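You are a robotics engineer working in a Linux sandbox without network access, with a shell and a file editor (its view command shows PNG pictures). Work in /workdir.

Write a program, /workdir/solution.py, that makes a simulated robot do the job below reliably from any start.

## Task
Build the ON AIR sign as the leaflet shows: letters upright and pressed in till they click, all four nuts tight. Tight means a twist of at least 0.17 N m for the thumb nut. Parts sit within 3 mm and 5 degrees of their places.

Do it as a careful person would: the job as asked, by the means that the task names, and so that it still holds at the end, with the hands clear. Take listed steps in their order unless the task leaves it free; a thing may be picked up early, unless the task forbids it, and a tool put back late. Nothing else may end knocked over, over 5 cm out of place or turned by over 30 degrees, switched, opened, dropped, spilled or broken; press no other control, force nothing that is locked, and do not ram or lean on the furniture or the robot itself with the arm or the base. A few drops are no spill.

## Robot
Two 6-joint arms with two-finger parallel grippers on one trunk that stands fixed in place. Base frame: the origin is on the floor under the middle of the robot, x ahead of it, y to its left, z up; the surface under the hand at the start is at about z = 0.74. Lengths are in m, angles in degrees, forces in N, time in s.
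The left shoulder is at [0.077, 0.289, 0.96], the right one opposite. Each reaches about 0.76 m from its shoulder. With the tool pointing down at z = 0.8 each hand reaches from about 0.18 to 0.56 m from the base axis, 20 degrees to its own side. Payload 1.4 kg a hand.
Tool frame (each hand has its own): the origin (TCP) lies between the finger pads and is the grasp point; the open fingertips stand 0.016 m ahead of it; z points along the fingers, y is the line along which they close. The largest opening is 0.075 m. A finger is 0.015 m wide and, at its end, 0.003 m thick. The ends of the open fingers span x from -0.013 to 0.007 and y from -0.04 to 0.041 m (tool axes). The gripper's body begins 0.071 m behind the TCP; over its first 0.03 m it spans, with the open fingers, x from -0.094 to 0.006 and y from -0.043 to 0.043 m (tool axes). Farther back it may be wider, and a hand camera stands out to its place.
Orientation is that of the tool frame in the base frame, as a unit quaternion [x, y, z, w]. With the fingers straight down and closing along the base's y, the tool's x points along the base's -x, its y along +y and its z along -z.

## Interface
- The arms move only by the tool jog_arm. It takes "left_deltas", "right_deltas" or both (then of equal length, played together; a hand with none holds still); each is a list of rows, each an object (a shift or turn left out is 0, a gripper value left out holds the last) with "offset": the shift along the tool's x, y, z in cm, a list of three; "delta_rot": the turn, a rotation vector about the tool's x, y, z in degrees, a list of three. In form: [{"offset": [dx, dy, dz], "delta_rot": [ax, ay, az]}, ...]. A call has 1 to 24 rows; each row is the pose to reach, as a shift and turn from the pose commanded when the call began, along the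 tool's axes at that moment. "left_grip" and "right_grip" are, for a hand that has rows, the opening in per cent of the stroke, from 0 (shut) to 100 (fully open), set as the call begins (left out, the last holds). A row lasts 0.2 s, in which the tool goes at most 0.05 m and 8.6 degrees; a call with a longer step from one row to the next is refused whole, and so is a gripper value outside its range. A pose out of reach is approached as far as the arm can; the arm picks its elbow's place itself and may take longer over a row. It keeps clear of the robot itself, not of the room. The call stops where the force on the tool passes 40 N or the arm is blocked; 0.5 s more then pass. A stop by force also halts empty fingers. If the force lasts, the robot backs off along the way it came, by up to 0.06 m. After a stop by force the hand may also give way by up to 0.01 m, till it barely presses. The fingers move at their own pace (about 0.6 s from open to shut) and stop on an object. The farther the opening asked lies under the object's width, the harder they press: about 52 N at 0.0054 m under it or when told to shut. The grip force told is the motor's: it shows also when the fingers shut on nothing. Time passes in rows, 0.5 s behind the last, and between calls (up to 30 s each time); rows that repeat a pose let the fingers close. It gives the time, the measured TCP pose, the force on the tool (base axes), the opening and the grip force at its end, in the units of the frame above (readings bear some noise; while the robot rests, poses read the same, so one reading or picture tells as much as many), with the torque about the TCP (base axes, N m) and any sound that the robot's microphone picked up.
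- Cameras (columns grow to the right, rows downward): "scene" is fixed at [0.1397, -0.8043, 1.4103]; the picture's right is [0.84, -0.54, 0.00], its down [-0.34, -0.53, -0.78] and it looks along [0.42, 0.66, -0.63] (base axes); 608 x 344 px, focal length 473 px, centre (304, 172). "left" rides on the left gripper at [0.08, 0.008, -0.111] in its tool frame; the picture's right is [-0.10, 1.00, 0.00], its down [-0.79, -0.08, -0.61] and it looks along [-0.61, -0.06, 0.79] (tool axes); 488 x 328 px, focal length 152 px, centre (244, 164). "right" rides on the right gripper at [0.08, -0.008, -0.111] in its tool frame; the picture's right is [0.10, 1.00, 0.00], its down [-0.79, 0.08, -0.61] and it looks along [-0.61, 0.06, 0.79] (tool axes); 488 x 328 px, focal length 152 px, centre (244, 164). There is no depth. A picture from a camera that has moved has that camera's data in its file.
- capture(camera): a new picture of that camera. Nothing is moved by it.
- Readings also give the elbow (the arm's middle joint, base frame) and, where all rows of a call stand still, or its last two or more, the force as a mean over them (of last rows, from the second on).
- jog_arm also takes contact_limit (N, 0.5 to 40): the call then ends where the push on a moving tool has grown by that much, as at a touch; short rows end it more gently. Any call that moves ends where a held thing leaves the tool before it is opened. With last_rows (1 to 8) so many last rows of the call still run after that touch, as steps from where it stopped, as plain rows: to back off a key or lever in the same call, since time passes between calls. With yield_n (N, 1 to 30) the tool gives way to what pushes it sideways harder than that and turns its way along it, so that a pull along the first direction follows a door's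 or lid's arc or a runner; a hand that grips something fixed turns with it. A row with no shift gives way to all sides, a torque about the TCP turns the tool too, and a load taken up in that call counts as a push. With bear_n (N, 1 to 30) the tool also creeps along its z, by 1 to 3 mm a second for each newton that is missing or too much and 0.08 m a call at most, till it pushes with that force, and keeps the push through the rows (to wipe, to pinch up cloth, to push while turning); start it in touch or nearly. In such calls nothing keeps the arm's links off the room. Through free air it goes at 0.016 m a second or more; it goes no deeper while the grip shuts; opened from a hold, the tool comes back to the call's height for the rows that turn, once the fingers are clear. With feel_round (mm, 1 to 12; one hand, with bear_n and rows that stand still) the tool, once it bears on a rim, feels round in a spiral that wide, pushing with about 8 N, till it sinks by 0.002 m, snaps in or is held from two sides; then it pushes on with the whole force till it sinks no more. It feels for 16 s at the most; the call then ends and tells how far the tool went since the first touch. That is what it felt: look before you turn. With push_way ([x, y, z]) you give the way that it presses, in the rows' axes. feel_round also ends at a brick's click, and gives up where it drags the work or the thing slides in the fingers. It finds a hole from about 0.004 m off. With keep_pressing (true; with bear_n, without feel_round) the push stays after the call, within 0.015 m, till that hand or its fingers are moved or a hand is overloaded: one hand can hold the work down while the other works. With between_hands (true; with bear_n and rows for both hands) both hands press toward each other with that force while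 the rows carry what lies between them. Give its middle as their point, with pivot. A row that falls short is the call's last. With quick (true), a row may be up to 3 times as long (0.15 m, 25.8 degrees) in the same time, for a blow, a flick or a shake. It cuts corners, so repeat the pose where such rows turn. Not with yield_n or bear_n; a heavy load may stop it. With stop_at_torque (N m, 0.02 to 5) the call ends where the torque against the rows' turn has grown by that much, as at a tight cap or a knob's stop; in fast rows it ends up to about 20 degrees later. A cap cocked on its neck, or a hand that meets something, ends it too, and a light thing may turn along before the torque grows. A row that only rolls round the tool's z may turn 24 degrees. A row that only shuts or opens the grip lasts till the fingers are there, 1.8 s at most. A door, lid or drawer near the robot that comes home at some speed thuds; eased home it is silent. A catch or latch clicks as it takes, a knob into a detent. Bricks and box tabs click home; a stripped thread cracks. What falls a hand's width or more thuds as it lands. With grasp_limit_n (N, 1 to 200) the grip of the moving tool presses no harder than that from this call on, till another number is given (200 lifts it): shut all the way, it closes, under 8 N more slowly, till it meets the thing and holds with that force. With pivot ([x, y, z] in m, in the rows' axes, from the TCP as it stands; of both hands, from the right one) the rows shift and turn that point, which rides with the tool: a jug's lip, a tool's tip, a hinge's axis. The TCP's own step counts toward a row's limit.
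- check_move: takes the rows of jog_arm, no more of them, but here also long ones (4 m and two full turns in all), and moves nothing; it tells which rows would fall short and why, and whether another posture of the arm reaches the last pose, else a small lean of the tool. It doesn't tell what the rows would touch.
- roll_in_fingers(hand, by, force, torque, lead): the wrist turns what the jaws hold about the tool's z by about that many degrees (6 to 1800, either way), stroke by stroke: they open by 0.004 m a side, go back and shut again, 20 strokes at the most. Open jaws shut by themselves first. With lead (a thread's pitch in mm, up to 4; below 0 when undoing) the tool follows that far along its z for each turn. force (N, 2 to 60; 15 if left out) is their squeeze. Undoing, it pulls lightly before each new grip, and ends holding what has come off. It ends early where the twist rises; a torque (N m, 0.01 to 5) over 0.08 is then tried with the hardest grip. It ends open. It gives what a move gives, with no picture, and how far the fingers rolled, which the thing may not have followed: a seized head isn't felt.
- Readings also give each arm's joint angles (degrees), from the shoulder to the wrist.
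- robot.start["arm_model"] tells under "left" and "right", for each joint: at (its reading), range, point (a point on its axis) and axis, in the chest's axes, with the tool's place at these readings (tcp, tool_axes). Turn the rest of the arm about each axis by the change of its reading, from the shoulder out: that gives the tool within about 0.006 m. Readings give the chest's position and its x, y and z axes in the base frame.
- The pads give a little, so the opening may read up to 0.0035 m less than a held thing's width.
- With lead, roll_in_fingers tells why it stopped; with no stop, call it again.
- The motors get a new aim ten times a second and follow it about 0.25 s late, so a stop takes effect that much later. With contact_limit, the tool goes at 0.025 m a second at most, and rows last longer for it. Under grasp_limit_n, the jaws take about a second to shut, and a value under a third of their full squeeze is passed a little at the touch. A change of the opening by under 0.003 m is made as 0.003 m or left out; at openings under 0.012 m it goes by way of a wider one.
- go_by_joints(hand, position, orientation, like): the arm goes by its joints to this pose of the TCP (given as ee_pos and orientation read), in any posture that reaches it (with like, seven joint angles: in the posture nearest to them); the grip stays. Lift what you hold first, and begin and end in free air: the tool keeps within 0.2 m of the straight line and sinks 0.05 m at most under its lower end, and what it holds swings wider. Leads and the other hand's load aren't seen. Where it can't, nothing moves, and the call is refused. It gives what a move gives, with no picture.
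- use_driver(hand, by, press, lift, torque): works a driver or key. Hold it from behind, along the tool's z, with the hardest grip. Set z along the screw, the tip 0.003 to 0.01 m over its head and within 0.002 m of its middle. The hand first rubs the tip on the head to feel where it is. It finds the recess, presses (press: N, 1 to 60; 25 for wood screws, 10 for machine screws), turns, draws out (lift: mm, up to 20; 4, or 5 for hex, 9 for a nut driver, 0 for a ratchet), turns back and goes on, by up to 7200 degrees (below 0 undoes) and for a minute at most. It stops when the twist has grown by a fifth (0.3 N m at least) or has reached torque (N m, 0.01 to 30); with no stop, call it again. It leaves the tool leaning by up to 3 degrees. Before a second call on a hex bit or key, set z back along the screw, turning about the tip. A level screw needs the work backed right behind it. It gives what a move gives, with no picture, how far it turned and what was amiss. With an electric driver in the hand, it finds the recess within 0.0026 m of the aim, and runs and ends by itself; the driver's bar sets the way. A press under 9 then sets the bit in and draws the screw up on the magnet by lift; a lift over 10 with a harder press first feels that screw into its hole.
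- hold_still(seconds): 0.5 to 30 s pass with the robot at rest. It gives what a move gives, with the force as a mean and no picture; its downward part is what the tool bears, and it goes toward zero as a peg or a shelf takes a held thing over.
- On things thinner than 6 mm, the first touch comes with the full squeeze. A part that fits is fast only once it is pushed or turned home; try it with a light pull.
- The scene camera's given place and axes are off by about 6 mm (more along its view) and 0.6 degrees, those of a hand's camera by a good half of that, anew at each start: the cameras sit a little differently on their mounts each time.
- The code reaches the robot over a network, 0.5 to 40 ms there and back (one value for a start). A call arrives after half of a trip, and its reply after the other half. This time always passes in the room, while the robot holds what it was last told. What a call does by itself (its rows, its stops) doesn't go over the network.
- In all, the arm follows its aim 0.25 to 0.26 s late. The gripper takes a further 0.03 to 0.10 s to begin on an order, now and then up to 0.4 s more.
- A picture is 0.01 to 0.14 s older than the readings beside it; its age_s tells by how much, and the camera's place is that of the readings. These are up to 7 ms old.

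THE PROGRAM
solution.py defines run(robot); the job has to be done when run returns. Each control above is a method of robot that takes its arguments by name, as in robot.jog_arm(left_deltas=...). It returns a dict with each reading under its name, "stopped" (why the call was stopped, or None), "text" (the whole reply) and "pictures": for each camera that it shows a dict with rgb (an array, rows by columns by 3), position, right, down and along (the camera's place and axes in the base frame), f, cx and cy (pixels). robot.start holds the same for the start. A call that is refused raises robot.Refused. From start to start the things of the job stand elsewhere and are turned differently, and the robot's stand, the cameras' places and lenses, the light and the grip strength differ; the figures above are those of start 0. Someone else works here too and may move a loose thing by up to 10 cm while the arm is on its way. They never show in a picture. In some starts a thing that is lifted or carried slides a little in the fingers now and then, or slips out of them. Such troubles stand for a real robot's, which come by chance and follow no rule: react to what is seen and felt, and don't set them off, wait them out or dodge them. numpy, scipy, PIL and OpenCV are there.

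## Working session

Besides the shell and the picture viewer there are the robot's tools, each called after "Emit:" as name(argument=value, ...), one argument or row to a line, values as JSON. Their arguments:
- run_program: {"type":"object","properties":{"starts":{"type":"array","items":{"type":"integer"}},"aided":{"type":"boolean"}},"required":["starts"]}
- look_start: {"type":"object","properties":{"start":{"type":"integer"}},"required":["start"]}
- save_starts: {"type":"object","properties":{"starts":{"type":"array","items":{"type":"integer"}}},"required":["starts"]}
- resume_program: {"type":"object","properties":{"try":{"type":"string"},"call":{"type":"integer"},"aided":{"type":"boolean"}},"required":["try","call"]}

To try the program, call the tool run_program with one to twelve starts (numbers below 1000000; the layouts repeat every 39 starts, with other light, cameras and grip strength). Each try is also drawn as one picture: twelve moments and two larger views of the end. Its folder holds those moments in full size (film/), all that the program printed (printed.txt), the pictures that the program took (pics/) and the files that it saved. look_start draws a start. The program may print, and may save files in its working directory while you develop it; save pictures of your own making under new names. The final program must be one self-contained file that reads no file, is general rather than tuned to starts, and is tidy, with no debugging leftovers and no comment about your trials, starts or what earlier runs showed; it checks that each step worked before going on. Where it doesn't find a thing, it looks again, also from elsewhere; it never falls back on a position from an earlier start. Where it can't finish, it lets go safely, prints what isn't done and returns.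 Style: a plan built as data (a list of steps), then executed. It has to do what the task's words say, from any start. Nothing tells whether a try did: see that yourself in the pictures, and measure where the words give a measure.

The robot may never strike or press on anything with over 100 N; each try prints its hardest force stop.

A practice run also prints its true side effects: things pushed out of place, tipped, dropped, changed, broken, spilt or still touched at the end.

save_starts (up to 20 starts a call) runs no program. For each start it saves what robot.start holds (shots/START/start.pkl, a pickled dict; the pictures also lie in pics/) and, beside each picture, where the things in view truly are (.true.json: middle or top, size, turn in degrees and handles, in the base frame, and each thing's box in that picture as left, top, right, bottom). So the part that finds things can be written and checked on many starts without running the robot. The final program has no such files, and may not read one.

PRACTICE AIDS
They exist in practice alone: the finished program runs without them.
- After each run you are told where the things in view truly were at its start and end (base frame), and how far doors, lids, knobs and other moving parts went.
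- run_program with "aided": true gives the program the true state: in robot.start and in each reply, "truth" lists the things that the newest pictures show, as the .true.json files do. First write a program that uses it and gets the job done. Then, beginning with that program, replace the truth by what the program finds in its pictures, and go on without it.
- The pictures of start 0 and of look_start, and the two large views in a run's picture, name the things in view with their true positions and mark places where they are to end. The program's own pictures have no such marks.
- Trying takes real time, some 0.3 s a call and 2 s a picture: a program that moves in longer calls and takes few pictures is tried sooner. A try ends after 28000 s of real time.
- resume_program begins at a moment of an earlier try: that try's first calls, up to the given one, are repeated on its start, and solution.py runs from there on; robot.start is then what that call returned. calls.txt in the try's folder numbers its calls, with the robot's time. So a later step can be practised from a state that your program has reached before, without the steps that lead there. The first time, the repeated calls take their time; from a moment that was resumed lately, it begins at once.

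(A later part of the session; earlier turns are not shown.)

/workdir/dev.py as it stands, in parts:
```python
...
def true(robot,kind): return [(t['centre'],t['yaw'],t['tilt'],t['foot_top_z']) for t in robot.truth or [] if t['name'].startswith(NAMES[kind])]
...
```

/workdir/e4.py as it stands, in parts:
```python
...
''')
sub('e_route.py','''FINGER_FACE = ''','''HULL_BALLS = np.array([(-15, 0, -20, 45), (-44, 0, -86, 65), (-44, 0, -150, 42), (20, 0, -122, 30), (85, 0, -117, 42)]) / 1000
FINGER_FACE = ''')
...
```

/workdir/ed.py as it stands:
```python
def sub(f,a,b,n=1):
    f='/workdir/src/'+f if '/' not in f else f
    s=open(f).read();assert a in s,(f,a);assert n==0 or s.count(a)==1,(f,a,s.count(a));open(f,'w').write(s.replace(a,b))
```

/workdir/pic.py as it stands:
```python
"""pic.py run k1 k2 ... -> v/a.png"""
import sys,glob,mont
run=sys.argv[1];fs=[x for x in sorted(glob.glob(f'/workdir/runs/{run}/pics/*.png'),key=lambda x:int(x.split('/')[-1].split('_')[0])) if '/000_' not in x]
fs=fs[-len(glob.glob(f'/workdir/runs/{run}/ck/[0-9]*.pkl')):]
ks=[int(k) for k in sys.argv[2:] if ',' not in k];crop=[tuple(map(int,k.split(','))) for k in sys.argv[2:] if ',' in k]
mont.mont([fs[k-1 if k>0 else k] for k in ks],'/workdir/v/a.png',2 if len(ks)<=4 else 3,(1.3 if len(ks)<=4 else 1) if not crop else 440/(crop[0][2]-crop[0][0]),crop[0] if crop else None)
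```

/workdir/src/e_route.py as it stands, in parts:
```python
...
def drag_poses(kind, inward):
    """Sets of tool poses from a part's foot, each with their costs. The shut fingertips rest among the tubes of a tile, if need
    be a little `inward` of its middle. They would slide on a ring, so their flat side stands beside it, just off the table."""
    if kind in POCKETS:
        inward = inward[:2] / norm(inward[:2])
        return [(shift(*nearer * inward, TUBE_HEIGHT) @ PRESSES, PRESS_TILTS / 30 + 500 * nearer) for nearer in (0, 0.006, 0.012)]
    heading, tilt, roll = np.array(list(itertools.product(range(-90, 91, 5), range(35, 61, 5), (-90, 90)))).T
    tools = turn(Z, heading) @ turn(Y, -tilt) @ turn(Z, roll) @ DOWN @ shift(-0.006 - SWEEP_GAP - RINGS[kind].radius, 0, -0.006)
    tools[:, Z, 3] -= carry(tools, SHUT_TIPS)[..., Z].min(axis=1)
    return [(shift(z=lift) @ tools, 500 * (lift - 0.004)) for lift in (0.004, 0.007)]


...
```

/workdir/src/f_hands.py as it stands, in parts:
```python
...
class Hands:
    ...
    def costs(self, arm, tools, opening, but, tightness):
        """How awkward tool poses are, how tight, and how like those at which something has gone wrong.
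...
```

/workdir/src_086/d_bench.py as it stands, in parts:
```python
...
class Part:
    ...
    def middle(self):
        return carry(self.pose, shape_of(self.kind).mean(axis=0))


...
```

```bash
cd /workdir && cat > e1.py <<'EOF'
from ed import sub
sub('e_route.py','''    """Sets of tool poses from a part's foot, each with their costs. The shut fingertips rest among the tubes of a tile, if need
    be a little `inward` of its middle. They would slide on a ring, so their flat side stands beside it, just off the table."""''',
'''    """Sets of tool poses from a part's foot, each with their costs. The shut fingertips rest among the tubes of a tile,
    if need be a little `inward` of its middle, at the risk of tipping it. They would slide on a ring, so their flat
    side stands beside it, just off the table."""''')
sub('e_route.py','''PRESS_TILTS / 30 + 500 * nearer) for nearer in (0, 0.006, 0.012)]''','''PRESS_TILTS / 30 + risk)
                for nearer, risk in ((0, 0), (0.006, 4), (0.012, 18))]''')
EOF
python3 e1.py; python3 build.py; cat src/d_bench.py
```

```text
# ---------------------------------------------------------------------------------------------
# What is known of the table, kept up to date from the pictures
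# ---------------------------------------------------------------------------------------------

def shape_of(kind):
    """The corners of a box round a part."""
    if kind in RINGS:
        ring = RINGS[kind]
        return box_corners((-ring.radius, -ring.radius, 0), (ring.radius, ring.radius, ring.height))
    return COVER if kind == "cover" else TILE * (1, 1, 1.35)


def radius_of(kind):
    return RINGS[kind].radius if kind in RINGS else norm(TILE[-1, :2])


BACKDROP = box_corners((0, -1, 0), (0.3, 1, 0.5))


@dataclass(eq=False)
class Part:
    """A part, the sharpness of the view that told its pose, how often it was seen, whether it may not stand
    upright on the table, and whether its way up is unknown. A fitted part's pose is in the case's frame."""
    kind: str
    pose: np.ndarray
    sharpness: float = 0.0
    sightings: int = 1
    astray: bool = False
    doubtful: bool = False

    @property
    def middle(self):
        return carry(self.pose, shape_of(self.kind).mean(axis=0))


class Bench:
    """`stand` is the pose on the table under the standing cover's middle, `slid` how far the cover has been slid
    along its stand and `moved` how far the stand has been pulled across from its `home`. `missing` tells where rings were lost, and
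    `decoys` what has looked like a ring but was none."""

    def __init__(self, arms):
        self.calibration = Calibration(arms)
        self.case = None
        self.stand = self.home = None
        self.slid, self.moved = np.zeros(3), np.zeros(3)
        self.leaflet = None
        self.cover_in_stand = True
        self.cover = None
        self.loose = []
        self.fitted = []
        self.missing = collections.defaultdict(list)
        self.decoys = collections.defaultdict(list)
        self.surveyed = False
        self.unpressed = False
        self.bare = None
        self.depth = 0.0

    @property
    def letters(self):
        return [part.kind for part in self.fitted if part.kind in POCKETS]

    @property
    def rack(self):
        """The pose of the stand itself."""
        return shift(*-self.slid) @ self.stand

    def fitted_at(self, kind, seat):
        return next((part for part in self.fitted if part.kind == kind and flat_gap(part.pose, seat) < 0.01), None)

    def fixtures(self, but=None):
        """Case, studs, fitted parts and stand, each as a pose and the corners of a box."""
        things = [(self.case, CASE)] + [(self.case @ shift(*xy), STUD) for xy in STUDS]
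        things += [(self.case @ part.pose, shape_of(part.kind)) for part in self.fitted if part is not but]
        if self.cover is not None and but != "cover":
            things.append((self.case @ self.cover, COVER))
        return things + [(self.rack, piece) for piece in STAND_PIECES if self.stand is not None]

    def shift_cover(self, slid, moved):
        self.stand, self.slid, self.moved = shift(*slid - self.slid + moved - self.moved) @ self.stand, slid, moved

    def veils(self):
        """The corners of the cover while it is in its stand."""
        return [carry(self.stand @ COVER_IN_STAND, COVER)] if self.cover_in_stand and self.stand is not None else []

    def obstacles(self, but=None):
        if self.case is None:
            return []
        things = self.fixtures(but) + [(part.pose, shape_of(part.kind)) for part in self.loose if part is not but]
        if self.cover_in_stand and self.stand is not None and but != "cover":
            things.append((self.stand @ COVER_IN_STAND, COVER + 0.004 * np.sign(COVER)))
        things += [(self.leaflet, LEAFLET)] * (self.leaflet is not None)
        return things + [(shift(self.depth + 0.04, 0, TABLE) @ turn(Y, 30), BACKDROP)]

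    def room_at(self, spots, but=None):
        """How far spots on the table (x and y) lie from the nearest thing."""
        things = [carry(pose, surface_points(corners, 0.01))[:, :2] for pose, corners in self.obstacles(but)[:-1]]
        return np.minimum(spatial.KDTree(np.vstack(things)).query(spots)[0], self.depth + 0.05 - spots[..., 0])

    def level_at(self, spots):
        """The height of what a ring would come to rest on at spots (x and y)."""
        tops = [(self.rack, STAND_BAR), (self.case, CASE)]
        tops += [(self.case @ part.pose, TILE * (1, 1, 1.15)) for part in self.fitted if part.kind in POCKETS]
        level = np.full(spots.shape[:-1], TABLE)
        for pose, corners in tops + ([] if self.cover is None else [(self.case @ self.cover, COVER)]):
            level[(np.abs((spots - pose[:2, 3]) @ pose[:2, :2]) < corners[-1, :2]).all(axis=-1)] = pose[2, 3] + corners[-1, 2]
        return level

    def see_case(self, arm, view, hiding=(), cover=None):
        """Fits the case where a view shows enough of it, and returns its pose as that view has it."""
        cover = self.case @ self.cover if cover is None and self.cover is not None else cover
        covered = cover is not None
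        others = list(hiding) + [carry(self.case @ part.pose, shape_of(part.kind)) for part in self.fitted if part.kind in RINGS]
        others += [carry(cover, strip) for strip in BORDER if covered] + self.veils()
        doubt = self.calibration.doubt(arm, view) * 4 + spread((0.002, 0.002, 3e-4), (0.05, 0.05, 0.5))
        reaches = (12, 8, 5, 3, 2, 1.5) if doubt[:3, :3].trace() > 0.008 ** 2 else (5, 3, 2, 1.5)
        fit = fit_case(view, self.calibration.case, doubt, self.letters, others, reaches, covered)
        if fit.seen.sum() < 24 or view.sharpness(place_of(fit.pose)) < 0.15:
            return None
        if min(fit.share(), fit.share(slice(1, None)) if fit.seen[1:].sum() >= 12 else 1) < (0.5 if covered else 0.65):
            doubt = doubt + spread((0.006, 0.006, 0), (0, 0, 2))
            fit = max((fit_case(view, self.calibration.case @ shift(*by), doubt, self.letters, others, (12, 8, 5, 3, 2, 1.5), covered)
                       for by in np.vstack([np.zeros(3), circle(0.004, 0, 4), circle(0.012, 0, 4)])), key=lambda fit: fit.agreed.sum())
            if fit.share() < 0.8:
                fit = find_case(view, 0.1, self.letters) if fit.seen[1:].sum() > 24 else None
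            if fit is None:
                return None
        stayed, slid = self.calibration.surprise(arm, view, fit)
        if stayed > 5.5:
            slight = norm(carry(fit.pose, CASE) - carry(self.calibration.case, CASE)).max() < 0.015 and fit.share() > 0.85
            if slid > 7 or (fit.agreed[1:].sum() < 20 and not slight):
                return None
            self.calibration.loosen_case(*(0.006, 1.5) if slight else (0.05, 20, fit.pose))
        pose = self.calibration.update(arm, view, fit)
        self.case = self.calibration.case
        return pose

    def see_parts(self, view, forget=True):
        """Notes the loose parts in a view, and may forget those that it plainly does not show."""
        shapes = [carry(*thing) for thing in self.fixtures()] + [carry(self.leaflet @ shift(z=0.04), LEAFLET[:4])]
        clear = view.hiding(shapes)
        found = find_tiles(view, [letter for letter in POCKETS if letter not in self.letters], clear)
        tiles = found + [(part.kind, part.pose) for part in self.loose if part.kind in POCKETS and
                         part.kind not in dict(found)]
        clear_of_tiles = view.hiding(shapes + [carry(pose, TILE) for _, pose in tiles])
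        wanted = [kind for kind in RINGS if sum(part.kind == kind for part in self.fitted) < len(STUDS)]
        unseen = list(self.loose)
        for kind in wanted:
            found += find_rings(view, kind, clear_of_tiles, [part.pose for part in unseen if part.kind == kind and
                                                             part.sightings > 1 and not part.astray])
        for kind, pose in found:
            sharpness = view.sharpness(place_of(pose))
            twins = [part for part in unseen if part.kind == kind and flat_gap(part.pose, pose) < 0.016]
            if not twins:
                fallen = self.surveyed and kind in RINGS
                self.loose.append(Part(kind, pose, sharpness, astray=fallen, doubtful=fallen))
                continue
            part = min(twins, key=lambda twin: flat_gap(twin.pose, pose))
            unseen.remove(part)
            part.sightings += 1
            if (sharpness > 0.7 * part.sharpness or sharpness > 0.5) and not part.astray:
                part.pose, part.sharpness = pose, sharpness
        clear = view.hiding(shapes + self.veils())
        for part in [part for part in unseen if forget and not (part.astray and part.sightings > 1)]:
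            plain = view.sees(view.project(carry(part.pose, shape_of(part.kind))), clear, 8).all()
            if plain and view.sharpness(place_of(part.pose)) > min(0.4, max(0.27, part.sharpness)):
                part.sightings = min(part.sightings - 1, 1) if view.sharpness(place_of(part.pose)) < 0.6 else 0
        self.loose = [part for part in self.loose if part.sightings > 0]
        self.depth = max([self.depth] + [part.pose[0, 3] for part in self.loose if part.sightings > 1])

    def see_all_parts(self, views):
        """Notes the loose parts in a round of views. Known ones that none of them shows are no longer sure,
        and unsure ones beyond the number in the kit are struck out."""
        self.loose = [part for part in self.loose if not part.doubtful]
        known = [part for part in self.loose if not part.astray]
        for part in known:
            part.sightings = min(part.sightings, 2)
        for view in views:
            self.see_parts(view)
        for part in known:
            part.sightings = max(part.sightings - 1, 1)
        for part in sorted(self.loose, key=lambda part: part.sightings):
            rivals = [other for other in self.loose if other.kind == part.kind and other.sightings > part.sightings]
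            count = len(rivals) + sum(other.kind == part.kind for other in self.fitted)
            if rivals if part.kind in POCKETS else part.sightings == 1 and count >= len(STUDS):
                self.loose.remove(part)

    def see_studs(self, looks):
        """Notes the rings on the studs that most of these views, each with its case, show."""
        kind, height = ("sleeve", CASE_TOP) if self.cover is None else ("nut", THREAD_START)
        for stud, place in enumerate(STUDS):
            votes = [ring_on_stud(kind, stud, *look) for look in looks]
            if votes.count(True) > 2 * votes.count(False) + 1 and not self.fitted_at(kind, shift(*place)):
                self.fitted.append(Part(kind, shift(*place, height)))

    def see_stray_tiles(self, views):
        """Notes the tiles that are missing from the table and that these views show elsewhere."""
        sure = [part.kind for part in self.loose if part.sightings > 1] + self.letters
        strays = {}
        for view in views:
            for kind, pose in find_tiles(view, [letter for letter in POCKETS if letter not in sure], view.gripper, True):
                strays.setdefault(kind, []).append(Part(kind, pose, view.sharpness(place_of(pose)), 2, astray=True, doubtful=True))
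        strays = [max(parts, key=lambda part: part.sharpness) for parts in strays.values()]
        strays = [part for part in strays if part.pose[2, 3] > TABLE + 0.008]
        self.loose = [part for part in self.loose if part.kind not in [stray.kind for stray in strays]] + strays

    def ring_spots(self, views, kind):
        """These views with masks of what is known, and the other places in them that look like a ring of a kind."""
        rings = [(part.kind, part.pose) for part in self.loose if not part.doubtful]
        rings += [(part.kind, self.case @ part.pose) for part in self.fitted if part.kind in RINGS]
        shapes = [carry(pose, shape_of(other)) for other, pose in rings] + [carry(self.case @ shift(*xy), STUD * (2, 2, 1)) for xy in STUDS]
        shapes += [carry(self.rack, piece) for piece in STAND_PIECES] + [carry(self.leaflet @ shift(z=0.04), LEAFLET[:4])]
        looks = [(view, view.hiding(shapes)) for view in views]
        right, left = self.bare[:, Y].min() - 0.02, self.bare[:, Y].max() + 0.02
        return looks, [(spot, score) for spot, score in stray_spots(looks, kind, self.level_at) if right < spot[Y] < left]

    def at_stud(self, point):
        return norm(carry(inverse(self.case), point)[:2] - STUDS).min() < 0.011

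    def see_stray_ring(self, views, kind):
        """If a ring of a kind is missing, notes what in these views is likeliest to be it."""
        def likelihood(spot, score):
            way = min((norm(spot[:2] - place) for place in self.missing[kind]), default=0)
            return score - min(3 * way, 0.5) - sum(weight for decoy, weight in self.decoys[kind] if norm((spot - decoy)[:2]) < 0.018)

        guesses = [(part.middle, 0.9) for part in self.loose if part.kind == kind and part.doubtful]
        self.loose = [part for part in self.loose if part.kind != kind or not part.doubtful]
        if sum(part.kind == kind for part in self.loose + self.fitted) >= len(STUDS):
            return
        (looks, spots), strays = self.ring_spots(views, kind), []
        for spot, score in sorted(guesses + spots, key=lambda pair: -likelihood(*pair))[:6]:
            plain = [view for view, hidden in looks if view.sees(view.project(spot), hidden, 3)]
            pose, unexplained = see_tumbled(sorted(plain, key=lambda view: -view.sharpness(spot))[:2], kind, spot, self.level_at)
            stray = Part(kind, pose, sightings=2, astray=True, doubtful=True)
            strays += [(likelihood(spot, score) - unexplained, stray)] * (pose is not None and not self.at_stud(stray.middle))
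        if strays:
            self.loose.append(max(strays, key=lambda pair: pair[0])[1])

    def fit_stand(self, views, pose):
        """Moves the stand from a pose until its cover fits these views. Returns how many marks agree, and the pose.
        Once shifted, the cover may lean and tip in its slots."""
        covariance, agreed, reaches = spread((0.012, 3e-4, 0.006), (0.2, 2, 0.1)), 0, (5, 3, 2, 1.5)
        play = spread(3e-4, 0.05)
        if self.slid.any() or self.moved.any():
            play, reaches = spread((3e-4, 0.002, 3e-4), (2, 0.05, 0.7)), (12, 8) + reaches
        for view in views:
            hiding = [carry(self.case, CASE), carry(shift(*-self.slid) @ pose, STAND)]
            fit = fit_cover(view, COVER, pose @ COVER_IN_STAND, covariance + play, hiding, reaches)
            if fit.agreed.sum() >= 15 and fit.share() > 0.4:
                pose = shift(*place_of(fit.pose)[:2], TABLE) @ turn(Z, yaw_of(fit.pose))
                covariance = inverse(inverse(covariance) + 0.1 * fit.information)
                agreed += fit.agreed.sum()
        return agreed, pose

    def see_stand(self, views):
        """Finds the cover in its stand where it was or, with several views, anywhere. Tells whether it did."""
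        starts = [self.stand, find_stand(views) if len(views) > 1 else None]
        agreed, pose = max((self.fit_stand(views, start) for start in starts if start is not None), key=lambda fit: fit[0], default=(0, None))
        if agreed >= 25:
            self.stand, self.depth = pose, max(self.depth, carry(pose, COVER)[:, 0].max())
        return agreed >= 25

    def see_rack(self, view):
        """Finds the stand itself, which the cover may have dragged along."""
        others = [carry(self.case, CASE)] + self.veils() + ([] if self.cover is None else [carry(self.case @ self.cover, COVER)])
        rack, lengthwise = find_rack(view, self.rack, others, 0.012 if self.cover_in_stand else 0.04), self.stand[:3, X]
        if self.cover_in_stand:
            self.slid = lengthwise * (place_of(self.stand - rack) @ lengthwise)
        else:
            self.stand, self.slid = rack, np.zeros(3)

    def see_table(self, views):
        """Maps where these views show bare table."""
        plans = [Plan(view, TABLE, 0.005) for view in views]
        bare = np.zeros(plans[0].seen.shape, bool)
        for plan in plans:
            rgb = plan.draw(plan.view.rgb)
            bare |= plan.seen & (rgb.min(axis=2) > 0.62) & (np.ptp(rgb, axis=2) < 0.1)
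        room = ndimage.distance_transform_edt(np.pad(bare, 1))[1:-1, 1:-1] * plans[0].cell
        self.bare = plans[0].low + 4 * plans[0].cell * np.argwhere(room[::4, ::4] > 0.04)
```

```bash
cd /workdir && grep -l "case is not to be seen" runs/07*/log.txt runs/08*/log.txt | tr '\n' ' '; grep -n "def find_case" -A32 src/b_vision.py; grep -v "^  #.*capture" runs/086_start147/log.txt | head -40 | cut -c1-150
```

```text
runs/079_start108/log.txt runs/079_start134/log.txt runs/086_start147/log.txt 397:def find_case(view, doubt, letters=""):
398-    """Searches a picture for the case, a dark oblong with bright table round it. `doubt` is how far
399-    the camera's pose may be off, as a share of its worst."""
400-    plan = Plan(view, TABLE + CASE_TOP / 2, 0.006)
401-    dark = (np.clip((0.55 - plan.draw(view.grey)) / 0.15, -1, 1) * plan.seen).astype(np.float32)
402-    guesses = []
403-    for yaw, scale in itertools.product(range(0, 180, 5), (1 - 0.12 * doubt, 1, 1 + 0.12 * doubt)):
404-        x, y = stencil(0.24, plan.cell, yaw)
405-        outside = np.maximum(np.abs(x) - CASE[-1, 0] * scale, np.abs(y) - CASE[-1, 1] * scale)
406-        score = mean_under(dark, outside < 0) - mean_under(dark, (outside > 0.006) & (outside < 0.03))
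407-        index = np.unravel_index(score.argmax(), score.shape)
408-        guesses.append((score.max(), plan.pose(index, yaw)))
409-    pose = max(guesses, key=lambda guess: guess[0])[1]
410-    covariance = spread((0.02, 0.02, 0.001 + 0.03 * doubt), (0.3 + 4 * doubt, 0.3 + 4 * doubt, 5))
411-    fits = [fit_case(view, pose @ turn(Z, flip), covariance, letters, [], (12, 8, 5, 3, 2, 1.5)) for flip in (0, 180)]
412-    worse, better = sorted(fits, key=lambda fit: fit.agreed[1:].sum())
413-    return better if better.agreed[1:].sum() >= max(14, worse.agreed[1:].sum() + 6) and better.share() > 0.6 else None
414-
415-
416-def hue_of(rgb):
417-    red, green, blue = np.moveaxis(np.asarray(rgb), -1, 0)
418-    return np.degrees(np.arctan2(np.sqrt(3) * (green - blue), 2 * red - green - blue))
419-
420-
421-def saturation_of(rgb):
422-    return np.ptp(rgb) / max(np.max(rgb), 0.05)
423-
424-
425-def peaks(score, least, spacing, most):
426-    """The cells of the highest local maxima."""
427-    top = (score > least) & (score >= cv2.dilate(score, np.ones((2 * spacing + 1,) * 2, np.uint8)))
428-    return np.argwhere(top)[np.argsort(-score[top])[:most]]
429-
=====STEP 0 find the case and the parts cpu 1 real 0 sim 0.0
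CHECKPOINT s0 0
  #1 2.4 jog_ l n=9 {'left_grip': 100.0} [269.8 419.9 932.5] F [2.2, 0.2, 0.8] w 0.075 T 0.04 
  #2 4.9 jog_ r n=10 {'right_grip': 100.0} [ 270.  -422.5  935.8] F [0.4, -0.6, 1.0] w 0.075 T -0.01 
  #3 6.0 jog_ l n=3  [270.1 419.8 931.3] F [-1.0, -0.6, -0.8] w 0.075 T 0.03 
  #5 8.0 jog_ l n=7  [448.9 441.6 928. ] F [-1.9, 0.1, -0.3] w 0.075 T -0.06 
  #7 10.3 jog_ l n=9  [578.5 321.1 924.4] F [-0.4, 1.3, 0.1] w 0.075 T 0.02 
  #9 12.5 jog_ l n=8  [511.3 100.5 929.2] F [-1.9, 0.8, -0.5] w 0.075 T -0.05 
  #11 15.4 jog_ l n=12  [387.9 100.5 925.7] F [2.0, -1.6, 0.6] w 0.075 T 0.01 
  #13 18.8 jog_ l n=14  [353.4  74.8 933.1] F [1.2, -1.2, 0.3] w 0.075 T -0.06 
  #15 24.5 jog_ l n=11  [486.5  70.  884.3] F [0.0, 0.2, -0.4] w 0.075 T 0.0 
  #17 28.6 jog_ l n=17  [486.2 144.4 878.1] F [2.9, -0.4, -0.2] w 0.075 T 0.01 
  #19 31.1 jog_ l n=9  [487.  111.7 885.4] F [-1.9, 0.9, 0.7] w 0.075 T -0.01 
  #21 34.4 jog_ l n=13  [265.  419.6 924.5] F [0.2, 0.5, 0.7] w 0.075 T 0.04 
  #22 35.5 jog_ r n=3  [ 270.3 -419.3  929.5] F [0.4, 1.7, -0.4] w 0.075 T 0.0 
  #24 37.5 jog_ r n=7  [ 456.5 -440.1  924.8] F [-0.7, 1.3, 0.2] w 0.075 T 0.04 
  #26 39.6 jog_ r n=8  [ 573.6 -320.4  919.4] F [-2.1, 0.2, 0.1] w 0.075 T -0.04 
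  #28 41.8 jog_ r n=8  [505.8 -98.4 934.6] F [-3.2, -0.6, -0.4] w 0.075 T 0.02 
  #30 44.8 jog_ r n=12  [ 388.  -100.4  925.5] F [1.3, 1.1, 0.9] w 0.075 T 0.0 
  #32 48.3 jog_ r n=15  [353.4 -78.  932.6] F [1.9, 0.9, 0.5] w 0.075 T 0.01 
SETBACK the case is not to be seen < run run carry_out carry_out survey
CHECKPOINT r33 33
RECOVERED []
  #34 51.6 jog_ l n=3 {'left_grip': 100.0} [258.2 418.2 926.9] F [0.1, 0.7, -1.8] w 0.075 T 0.02 
  #35 54.5 jog_ r n=12 {'right_grip': 100.0} [ 272.1 -420.7  934.4] F [0.3, -0.6, 0.1] w 0.075 T 0.0 
  #36 56.0 jog_ l n=5  [244.4 401.5 928.7] F [0.0, 0.6, 0.6] w 0.075 T 0.01 
  #38 58.2 jog_ l n=8  [457.1 409.8 914.6] F [-2.8, -0.3, -0.5] w 0.075 T -0.06 
  #40 60.0 jog_ l n=6  [569.9 289.4 911.1] F [-2.3, 1.2, 0.2] w 0.075 T -0.04 
  #42 61.7 jog_ l n=6  [513.4 155.1 926.4] F [-2.7, 1.6, -1.3] w 0.075 T 0.02 
  #44 64.2 jog_ l n=10  [372.1 108.7 917.4] F [1.8, -0.8, 0.0] w 0.075 T -0.02 
  #46 66.8 jog_ l n=10  [380.2  83.9 928.7] F [-2.3, 1.8, -0.9] w 0.075 T -0.04 
  #48 72.0 jog_ l n=8  [488.9  65.7 882.7] F [3.0, -1.3, 0.4] w 0.075 T 0.01 
  #50 76.1 jog_ l n=17  [482.6 147.7 879.5] F [3.0, -1.4, 0.8] w 0.075 T -0.03 
  #52 78.5 jog_ l n=9  [488.  109.8 886. ] F [-2.0, -0.3, -0.4] w 0.075 T -0.02 
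  #54 81.9 jog_ l n=13  [264.5 419.6 921.9] F [1.3, -0.2, -0.4] w 0.075 T 0.02 
  #55 83.4 jog_ r n=5  [ 249.4 -400.   933.2] F [1.9, -0.9, 1.2] w 0.075 T 0.02 
  #57 85.6 jog_ r n=8  [ 473.6 -412.7  921.1] F [-2.4, 0.9, 0.1] w 0.075 T 0.03 
  #59 87.5 jog_ r n=6  [ 578.3 -282.7  922.9] F [1.6, 1.1, 0.3] w 0.075 T -0.06 
  #61 89.3 jog_ r n=6  [ 516.8 -143.3  934.4] F [-1.3, -0.5, -0.8] w 0.075 T -0.02 
  #63 91.8 jog_ r n=10  [ 376.9 -101.3  921.3] F [1.6, 0.6, 1.0] w 0.075 T 0.02 
```

```bash
cd /workdir && grep -B3 "case is not to be seen" runs/079_start134/log.txt runs/079_start108/log.txt | grep "jog\|SETBACK" | cut -c1-130; python3 - <<'EOF'
import json,glob
import numpy as np
for s in range(39):
    f=glob.glob(f'/workdir/shots/{s}/pics/*scene*.true.json') or glob.glob(f'/workdir/shots/{s}/*scene*.true.json')
    d=json.load(open(f[0]))
    d=d if isinstance(d,list) else d.get('things',d)
    for t in d:
        if 'case' in t['name']: print(s,np.round(t['middle'][:2],2).tolist(),end='; ')
EOF
python3 pic.py 086_start147 13 14 15
```

```text
runs/079_start134/log.txt-  #32 46.3 jog_ r n=15  [351.5 -76.5 935. ] F [2.1, 1.6, 0.2] w 0.075 T 0.03 
runs/079_start134/log.txt:SETBACK the case is not to be seen < run run carry_out carry_out survey
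runs/079_start108/log.txt-  #32 47.6 jog_ r n=14  [351.9 -77.2 934.1] F [1.1, 1.4, -0.1] w 0.0751 T 0.01 
runs/079_start108/log.txt:SETBACK the case is not to be seen < run run carry_out carry_out surveyTraceback (most recent call last):
  File "<stdin>", line 8, in <module>
KeyError: 'middle'
```

View /workdir/v/a.png

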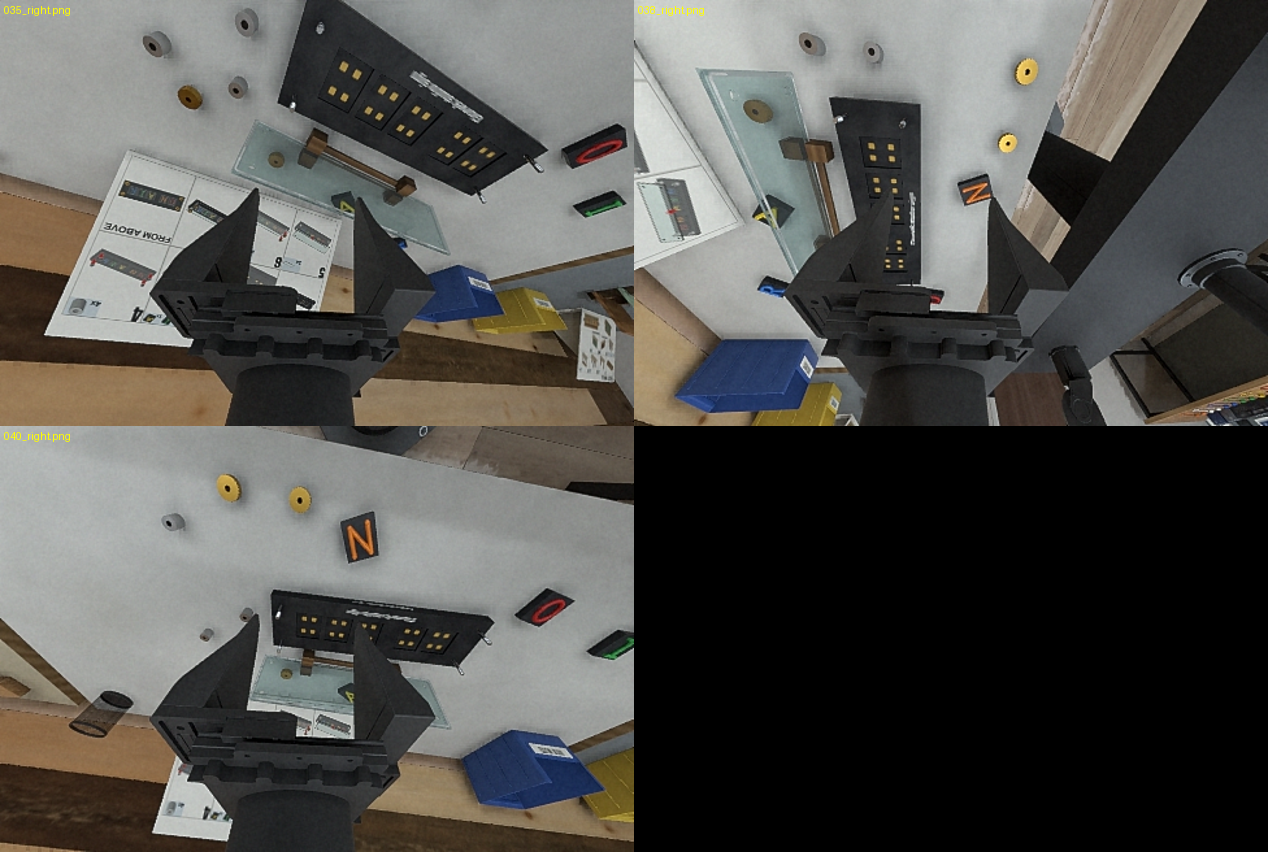

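```bash
cd /workdir && sed -n 1,225p src/b_vision.py
```

```text
# ---------------------------------------------------------------------------------------------
# Pictures, and fitting the outline of a known thing to them
# ---------------------------------------------------------------------------------------------

class View:
    """A hand camera's picture, white-balanced on the table, and the pose it was taken from."""

    def __init__(self, picture, camera, tool, opening, joints=None, slack=0.0):
        self.camera, self.tool, self.opening, self.joints, self.slack = camera, tool, opening, joints, slack
        self.focus = picture["f"]
        self.centre = np.array([picture["cx"], picture["cy"]]) - 0.5
        raw = np.asarray(picture["rgb"], np.float32)
        self.height, self.width = raw.shape[:2]
        self.gripper = np.zeros(raw.shape[:2], np.uint8)
        for shape in [on_finger(FINGER, sign, opening) for sign in (-1, 1)] + [GRIPPER_BODY]:
            self.blot(self.gripper, carry(tool, shape))
        self.rgb = raw / self.table_colour(raw)
        self.grey = self.rgb.mean(axis=2)

    def table_colour(self, raw):
        grid = np.mgrid[0.2:0.72:0.01, -0.6:0.6:0.01, TABLE:TABLE + 0.001].reshape(3, -1).T
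        pixels = self.project(grid)
        pixels = pixels[self.sees(pixels, self.gripper)]
        colours = self.sample(raw, pixels) if len(pixels) > 30 else raw[::4, ::4].reshape(-1, 3)
        low, high = np.percentile(colours.min(axis=1), (60, 90))
        bright = (colours.min(axis=1) >= low) & (colours.min(axis=1) <= high)
        return np.maximum(np.median(colours[bright], axis=0), 40).astype(np.float32)

    def project(self, points):
        local = (np.asarray(points) - place_of(self.camera)) @ self.camera[:3, :3]
        depth = local[..., 2:]
        pixels = np.clip(local[..., :2] / np.maximum(depth, 1e-4) * self.focus, -1e4, 1e4) + self.centre
        return np.where(depth > 0.01, pixels, -1e4)

    def on_plane(self, pixel, z):
        ray = self.camera[:3, :3] @ np.append((pixel - self.centre) / self.focus, 1)
        return place_of(self.camera) + ray * (z - self.camera[2, 3]) / ray[2]

    def window(self, points):
        """The pixels of a box round some points, and their lines of sight."""
        outer = self.project(points).clip(-50, (self.width + 50, self.height + 50))
        pixels = np.stack(np.meshgrid(*(np.arange(int(a) - 1, int(b) + 3) for a, b in zip(outer.min(axis=0), outer.max(axis=0)))), axis=-1)
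        rays = np.dstack([(pixels - self.centre) / self.focus, np.ones(pixels.shape[:2])]) @ self.camera[:3, :3].T
        return pixels, rays / norm(rays)[..., None]

    def sees(self, pixels, hidden, border=2):
        column, row = np.moveaxis(np.rint(pixels).astype(int), -1, 0)
        inside = (column >= border) & (column < self.width - border) & (row >= border) & (row < self.height - border)
        return inside & (hidden[row.clip(0, self.height - 1), column.clip(0, self.width - 1)] == 0)

    def sharpness(self, point):
        """Pixels per millimetre on a level surface at a point, in the worse direction."""
        pixels = self.project(point + np.array([(0, 0, 0), (1e-3, 0, 0), (0, 1e-3, 0)]))
        return np.linalg.svd(pixels[1:] - pixels[0], compute_uv=False)[1]

    def blot(self, mask, corners, border=2):
        """Marks a convex thing in a mask."""
        pixels = self.project(corners)
        if pixels.min() < -5e3:
            pixels = self.project(np.linspace(corners[:, None], corners, 24).reshape(-1, 3))
            pixels = pixels[pixels.min(axis=1) > -5e3]
        if len(pixels):
            hull = cv2.convexHull(np.rint(pixels).astype(np.int32))
            cv2.fillConvexPoly(mask, hull, 1)
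            cv2.polylines(mask, [hull], True, 1, 2 * border + 1)

    def hiding(self, shapes):
        """The mask of what the gripper and these convex things hide."""
        mask = self.gripper.copy()
        for corners in shapes:
            self.blot(mask, corners)
        return mask

    @staticmethod
    def sample(image, pixels):
        flat = pixels.reshape(-1, 2).astype(np.float32)
        rows = np.resize(flat, (len(flat) // 1024 + 1, 1024, 2))
        values = cv2.remap(image, rows, None, cv2.INTER_CUBIC, borderMode=cv2.BORDER_REPLICATE)
        return values.reshape((-1,) + image.shape[2:])[:len(flat)].reshape(pixels.shape[:-1] + image.shape[2:])

    def colour(self, rgb):
        """How strongly each pixel shows a colour; greys give zero."""
        direction = np.array(rgb, np.float32) - np.mean(rgb, dtype=np.float32)
        return self.rgb @ (direction / (direction @ direction))

    def tint(self):
        """The pale blue-green cast that the cover gives to what lies behind it."""
        red, green, blue = np.moveaxis(self.rgb, -1, 0)
        return (green - red) / (green + red + 0.2) * 10 * (np.abs(blue - green) < 0.1)


@dataclass
class Marks:
    """Points on lines of a thing, in its own frame. A line of no width is an edge that is bright on
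    the right of its direction; one with a width is a bright stripe, flat or round like a tube."""
    points: np.ndarray
    directions: np.ndarray
    image: np.ndarray
    hidden: np.ndarray
    width: float = 0.0
    contrast: float = 0.15
    noise: float = 0.5
    round: bool = False


def facing_along(sight):
    """Axes of which the third points along a line of sight."""
    return Rotation.align_vectors([sight], [(0, 0, 1)])[0].as_matrix()


def outline(view, pose, corners, image, hidden, spacing, **options):
    """Marks round the silhouette of a convex thing that is brighter than what lies behind it."""
    eye = carry(inverse(pose), place_of(view.camera))
    ahead = (corners - eye) @ facing_along(eye.clip(corners.min(axis=0), corners.max(axis=0)) - eye)
    order = cv2.convexHull((ahead[:, :2] / ahead[:, 2:]).astype(np.float32), returnPoints=False).ravel()
    return Marks(*along(corners[np.append(order, order[0])], spacing), image, hidden, **options)


def letter_marks(view, letter, hidden, offset=(0, 0, 0), contrast=0.15):
    """Marks along a letter's tubes, clear of where they meet."""
    lines = [along(line, 0.003) for line in STROKES[letter]]
    points, directions = (np.vstack(part) for part in zip(*lines))
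    offsets = points[None] - points[:, None]
    across = norm(np.cross(offsets, directions[:, None]))
    alone = ~((norm(offsets) < 1.4 * TUBE_WIDTH) & (across > 0.5 * TUBE_WIDTH)).any(axis=1)
    return Marks(points[alone] + offset, directions[alone], view.colour(LETTER_COLOURS[letter]), hidden,
                 TUBE_WIDTH, contrast, round=True)


def measure(view, pose, marks, reach):
    """Looks across each mark for its line. Returns the marks' points that are in view, their normals
    in the picture, where along the normal the line lies, and whether one was there."""
    points = carry(pose, marks.points)
    directions = marks.directions @ pose[:3, :3].T
    pixels = view.project(points)
    tangents = view.project(points + 1e-3 * directions) - pixels
    tangents /= norm(tangents)[:, None] + 1e-9
    normals = tangents[:, ::-1] * (-1, 1)
    sideways = np.cross(directions, place_of(view.camera) - points if marks.round else pose[:3, 2])
    sideways *= marks.width / 2 / (norm(sideways)[:, None] + 1e-9)
    half = np.abs(((view.project(points + sideways) - pixels) * normals).sum(axis=1))
    keep = np.ones(len(points), bool)
    for sign in (-1, 0, 1):
        keep &= view.sees(pixels + sign * normals * (half + 1)[:, None], marks.hidden)
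    pixels, tangents, normals, half = pixels[keep], tangents[keep], normals[keep], half[keep]
    steps = np.arange(-2 * reach - 1, 2 * reach + 2) / 2

    def slope(offset):
        distances = (steps + offset[:, None])[..., None, None] * normals[:, None, None]
        strip = pixels[:, None, None] + distances + np.array([-0.7, 0, 0.7])[:, None] * tangents[:, None, None]
        return sum(weight * view.sample(marks.image, strip + gap * normals[:, None, None]).mean(axis=2)
                   for gap, weight in ((-1.3, -0.5), (-0.6, -0.5), (0.6, 0.5), (1.3, 0.5)))

    if not keep.any():
        return marks.points[keep], normals, np.zeros(0), np.zeros(0, bool)
    half = np.maximum(half, 0.9) if marks.width else half
    response = (slope(-half) - slope(half)) / 2 if marks.width else slope(half)
    best = (response * np.exp(-0.5 * (steps / (1.2 * reach)) ** 2))[:, 1:-1].argmax(axis=1) + 1
    rows = np.arange(len(best))
    for _ in range(2):
        best = (best + np.argmax([response[rows, best + k] for k in (-1, 0, 1)], axis=0) - 1).clip(1, len(steps) - 2)
    before, peak, after = (response[rows, best + k] for k in (-1, 0, 1))
    offset = steps[best] + 0.25 * (after - before) / np.maximum(2 * peak - before - after, 1e-6)
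    found = (peak > marks.contrast) & (peak >= before) & (peak >= after)
    return marks.points[keep], normals, (pixels * normals).sum(axis=1) + np.where(found, offset, 0), found


@dataclass
class Fit:
    """A fitted pose, what the picture tells of it (in its own axes), and per group of marks how many
    were in view and how many of those agree."""
    pose: np.ndarray
    information: np.ndarray
    seen: np.ndarray
    agreed: np.ndarray

    def share(self, groups=slice(None)):
        return self.agreed[groups].sum() / max(self.seen[groups].sum(), 1)


def spread(shift_sigma, turn_sigma):
    """The covariance of a pose from standard deviations along and about its axes."""
    return np.diag(np.r_[np.broadcast_to(shift_sigma, 3), np.broadcast_to(turn_sigma, 3)] ** 2.0)


def fit_pose(view, marks_at, start, covariance, reaches=(4, 2, 1.5)):
    """Moves a thing from its expected pose until its marks lie on the lines in the picture."""
    pose, prior = start, inverse(covariance)
    probes = np.array([1e-5] * 3 + [1e-2] * 3)
    for reach in reaches:
        groups = marks_at(pose, reach)
        measured = [measure(view, pose, marks, reach) for marks in groups]
        points, normals, targets, found = (np.concatenate(part) for part in zip(*measured))
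        group = np.repeat(np.arange(len(groups)), [len(part[0]) for part in measured])
        noise = np.array([marks.noise for marks in groups])[group]

        def errors(at):
            return targets - (view.project(carry(at, points)) * normals).sum(axis=1)

        for scale in (reach, reach / 2, reach / 4, reach / 4):
            error = errors(pose)
            slopes = np.array([error - errors(pose @ small_motion(step)) for step in np.diag(probes)]).T / probes
            weights = found / noise ** 2 / (1 + (error / max(scale, 0.4)) ** 2) ** 2
            information = slopes.T @ (slopes * weights[:, None])
            pull = slopes.T @ (weights * error) - prior @ as_step(inverse(start) @ pose)
            pose = pose @ small_motion(np.linalg.solve(information + prior, pull))
    agreed = found & (np.abs(errors(pose)) < 0.8)
    return Fit(pose, information, np.bincount(group, minlength=len(groups)),
               np.bincount(group[agreed], minlength=len(groups)))


def fit_fingers(view, covariance):
    """Where the fingers truly are, as seen by their own camera."""
    nothing = np.zeros_like(view.gripper)
    marks = []
    for sign in (-1, 1):
        for line, way in ((FINGER_FRONT, -sign), (FINGER_BACK, sign)):
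            marks.append(Marks(*along(on_finger(line, sign, view.opening)[::way], 0.003), view.grey, nothing))
    return fit_pose(view, lambda pose, reach: marks, view.tool, covariance, (8, 4, 2, 1.5))


def fit_tile(view, letter, start, covariance, hidden, blurs=(1.5, 0.7, 0, 0, 0)):
    """Moves a tile until its letter, drawn as round tubes, best explains the picture's colour. Returns
```

```bash
cd /workdir && sed -n 225,396p src/b_vision.py
```

```text
    """Moves a tile until its letter, drawn as round tubes, best explains the picture's colour. Returns
    its pose, or None where the picture does not show that letter."""
    pixels, rays = view.window(carry(start, TILE * (1.2, 1.2, 1.5)))
    beads = np.vstack([along(line, 0.0008)[0] for line in STROKES[letter]] + STROKES[letter])
    seen, colour = view.sees(pixels, hidden), view.sample(view.colour(LETTER_COLOURS[letter]), pixels)
    pose, prior, probes = start, inverse(covariance), np.array([1e-4] * 3 + [0.2] * 3)
    pixel = norm(place_of(start - view.camera)) * np.sqrt(norm(np.cross(rays[0, 1] - rays[0, 0], rays[1, 0] - rays[0, 0])))

    def gaps_at(at):
        offsets = carry(at, beads) - place_of(view.camera)
        return np.sqrt((norm(offsets) ** 2 - (rays @ offsets.T) ** 2).min(axis=-1).clip(0))

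    def drawn(gaps, blur):
        return cv2.GaussianBlur(np.clip((TUBE_WIDTH / 2 - gaps) / pixel + 0.5, 0, 1), (0, 0), np.hypot(blur, 0.8))

    for blur in blurs:
        gaps = gaps_at(pose)
        tubes, use = drawn(gaps, blur), seen & (gaps < TUBE_WIDTH + (1 + blur) * pixel)
        if tubes[use].sum() < max(0.5 * tubes.sum(), 8):
            return None
        shown = (cv2.GaussianBlur(colour, (0, 0), blur) if blur else colour)[use]
        shading = tubes[..., None] * (pixels - np.average(pixels[use], axis=0, weights=tubes[use]))
        layers = np.dstack([tubes, shading, drawn(gaps - 0.3 * pixel, blur) - tubes, drawn(gaps, blur + 0.5) - tubes, seen])[use]
        shares = np.linalg.lstsq(layers, shown, rcond=None)[0]
        error = shown - layers @ shares
        slopes = shares[0] * np.array([(drawn(gaps_at(pose @ small_motion(step)), blur) - tubes)[use] for step in np.diag(probes)]).T / probes
        slopes -= layers @ np.linalg.lstsq(layers, slopes, rcond=None)[0]
        weighted = slopes.T / (error ** 2 + 2 * error.var() + 1e-4) / 3
        pull = weighted @ error - prior @ as_step(inverse(start) @ pose)
        pose = pose @ small_motion(np.linalg.solve(weighted @ slopes + prior, pull))
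    return pose if shares[0] > 0.25 and error.var() < 0.16 * shown.var() else None


@dataclass
class Painting:
    """A ring's fitted pose, the colours of its bore, top and wall and of the ground round it, how much
    that ground varies, and the share of the contrast that is left unexplained."""
    pose: np.ndarray
    bore: np.ndarray
    top: np.ndarray
    wall: np.ndarray
    ground: np.ndarray
    clutter: float
    unexplained: float


def fit_ring(view, kind, start, sigma, hidden, margin=0.005):
    """Shifts a ring until a few shaded colours best explain the pixels within `margin` of it. `sigma` is
    how far it may be off along its own axes. Returns None where it is hidden."""
    ring, offset = RINGS[kind], np.zeros(3)
    if not view.sees(view.project(carry(start, (0, 0, ring.height))), hidden):
        return None
    pixels, rays = view.window(carry(start, np.vstack([circle(ring.radius + 0.009, z, 8) for z in (0, ring.height)])))
    eye, rays = carry(inverse(start), place_of(view.camera)), rays @ start[:3, :3]
    visible, picture = view.sees(pixels, hidden), view.sample(view.rgb, pixels)

    def within(radius, distance):
        return special.ndtr((radius - distance) / (0.8 * np.hypot(*np.gradient(distance)) + 1e-9))

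    def layers_at(at):
        top, foot = ((eye - at)[:2] + rays[..., :2] * (z - (eye - at)[2]) / rays[..., 2:] for z in (ring.height, ring.waist))
        down = foot - top
        nearest = norm(top + down * np.clip(-(top * down).sum(-1) / ((down ** 2).sum(-1) + 1e-12), 0, 1)[..., None])
        bore, face, body = within(ring.bore, norm(top)), within(ring.radius, norm(top)), within(ring.radius, nearest)
        near = within(ring.radius + margin, nearest if margin > 0 else norm(top)) > 0.3
        return np.dstack([bore, face - bore, (body - face).clip(0), 1 - body]), near, (top + foot) / 2 / ring.radius

    def shaded(layers, spots, sectors):
        return np.hstack([layers, 0.5 * spots * layers[:, 1:2], sectors * layers[:, 3:]])

    def best_colours(layers, rgb):
        return np.linalg.solve(layers.T @ layers + 0.1 * np.eye(layers.shape[1]), layers.T @ rgb)

    for _ in range(6):
        layers, near, spots = layers_at(offset)
        use = near & visible
        if use.sum() < max(0.4 * near.sum(), 12):
            return None
        mean, spots = picture[use].mean(axis=0), spots[use]
        sectors = special.softmax(spots / norm(spots)[:, None] @ circle(12, 0, 10)[:, :2].T, axis=1) - 0.1
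        rgb, layers = picture[use] - mean, shaded(layers[use], spots, sectors)
        colours = best_colours(layers, rgb)
        error = (rgb - layers @ colours).ravel()
        slopes = np.array([((shaded(layers_at(offset + step)[0][use], spots, sectors) - layers) @ colours).ravel()
                           for step in 1e-4 * np.eye(3)]) / 1e-4
        weighted = slopes / (error ** 2 + 2 * error.var() + 1e-4) / 3
        prior = 1 / np.broadcast_to(sigma, 3) ** 2
        offset = offset + np.linalg.solve(weighted @ slopes.T + np.diag(prior), weighted @ error - prior * offset)
    contrast = rgb - sectors @ best_colours(sectors, rgb)
    return Painting(start @ shift(*offset), *(mean + colours[:4]), colours[6:].std(), error.var() / contrast.var())


def is_ring(kind, painting, expected=False):
    """Whether a painting shows a ring of this kind. Less will do where one is expected, and the floor
    may show beside one that stands near the table's edge."""
    if painting is None or painting.ground.mean() < 0.3 or saturation_of(painting.ground) > 0.17 + 0.1 * expected:
        return False
    top, clutter = painting.top, painting.clutter * (painting.pose[0, 3] > TABLE_EDGE + 0.05)
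    doubt = painting.unexplained + (-0.15 if expected else clutter)
    if kind == "nut":
        vivid = np.ptp(top) > 0.16 and saturation_of(top) > 0.1 + 2 * saturation_of(painting.ground) * (not expected)
        glaring = top.min() > 0.95 and top[:2].min() > top[2] + 0.08
        return doubt < 0.55 and (vivid and 32 < hue_of(top) < 80 or glaring)
    pale = top.mean() > 0.25 and saturation_of(top) < 0.33 + 0.1 * expected and saturation_of(painting.wall) < 0.3
    return pale and doubt - clutter < 0.27 and doubt + 0.5 * max(painting.bore.mean() / top.mean(), 0.1) < 0.55


def ring_on_stud(kind, stud, view, case):
    """Whether a stud carries a ring, judged where its top would stand out from the case; None if the
    view does not tell."""
    height, image = (COVER_SEAT, view.grey) if kind == "sleeve" else (NUT_SEAT + 0.013, view.colour(BRASS))
    top, ground = (carry(shift(*STUDS[stud]), circle(*ring)) for ring in ((0.0065, height), (0.014, CASE_TOP)))
    eye = carry(inverse(case), place_of(view.camera))
    behind = eye + (top - eye) * (CASE_TOP - eye[2]) / (height - eye[2])
    top = top[(np.abs(behind[:, :2]) < CASE[-1, :2] - 0.001).all(axis=1) | (kind == "nut")]
    top, ground = (pixels[view.sees(pixels, view.gripper)] for pixels in (view.project(carry(case, ring)) for ring in (top, ground)))
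    if min(len(top), len(ground)) < 8 or view.sharpness(carry(case, (*STUDS[stud], height))) < 0.33:
        return None
    return bool(np.percentile(view.sample(image, top), 30) - np.percentile(view.sample(image, ground), 30) > 0.15)


def fit_case(view, start, covariance, letters, others, reaches, covered=False):
    """The first group of marks is the case's outline. One for each pocket follows: its gold pads, or
    its tile if it is among `letters`. `others` are the corners of things that may hide them."""
    darkness, gold, hidden = -view.grey, view.rgb[..., 0].copy(), view.hiding(others)
    crossing = np.repeat(np.eye(3)[:2], len(PADS), axis=0)
    tubes = {letter: letter_marks(view, letter, hidden, (POCKETS[letter], 0, POCKET_FLOOR), 0.06 if covered else 0.15)
             for letter in letters}

    def marks_at(pose, reach):
        tiles = [carry(pose @ shift(POCKETS[letter], 0, POCKET_FLOOR), TILE) for letter in letters]
        behind = view.hiding(others + tiles)
        marks = [outline(view, pose, CASE, darkness, behind, 0.008, contrast=0.2, noise=0.7)]
        for letter, x in POCKETS.items() if reach <= 4 else ():
            pads = Marks(np.tile(PADS + (x, 0, 0), (2, 1)), crossing, gold, behind, PAD_WIDTH, noise=0.15)
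            marks.append(tubes.get(letter, pads))
        return marks

    return fit_pose(view, marks_at, start, covariance, reaches)


class Plan:
    """A view redrawn from above, at a height or at those that a function gives; rows run along x and columns along y."""

    def __init__(self, view, z, cell, low=(0.12, -0.72), high=(0.88, 0.72)):
        self.view, self.cell, self.low = view, cell, np.array(low)
        x, y = np.meshgrid(*(np.arange(a, b, cell, np.float32) for a, b in zip(low, high)), indexing="ij")
        self.points = np.dstack([x, y, z(np.dstack([x, y])) if callable(z) else np.full_like(x, z)])
        self.pixels = view.project(self.points).astype(np.float32)
        self.seen = view.sees(self.pixels, view.gripper)

    def draw(self, image):
        return cv2.remap(image, self.pixels, None, cv2.INTER_LINEAR, borderMode=cv2.BORDER_REPLICATE)

    def pose(self, index, yaw=0.0):
        """The pose on the table under a cell."""
        return shift(*(self.low + self.cell * np.array(index)), TABLE) @ turn(Z, yaw)


def stencil(reach, cell, yaw=0.0):
    """The cells of a square round a thing's middle, as x and y in the thing's turned frame."""
    steps = np.arange(-round(reach / cell), round(reach / cell) + 1) * cell
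    x, y = np.meshgrid(steps, steps, indexing="ij")
    c, s = np.cos(np.radians(yaw)), np.sin(np.radians(yaw))
    return c * x + s * y, c * y - s * x


def mean_under(image, mask):
    """The mean of an image under a mask, for every place of the mask."""
    return cv2.filter2D(image, -1, (mask / mask.sum()).astype(np.float32), borderType=cv2.BORDER_CONSTANT)
```

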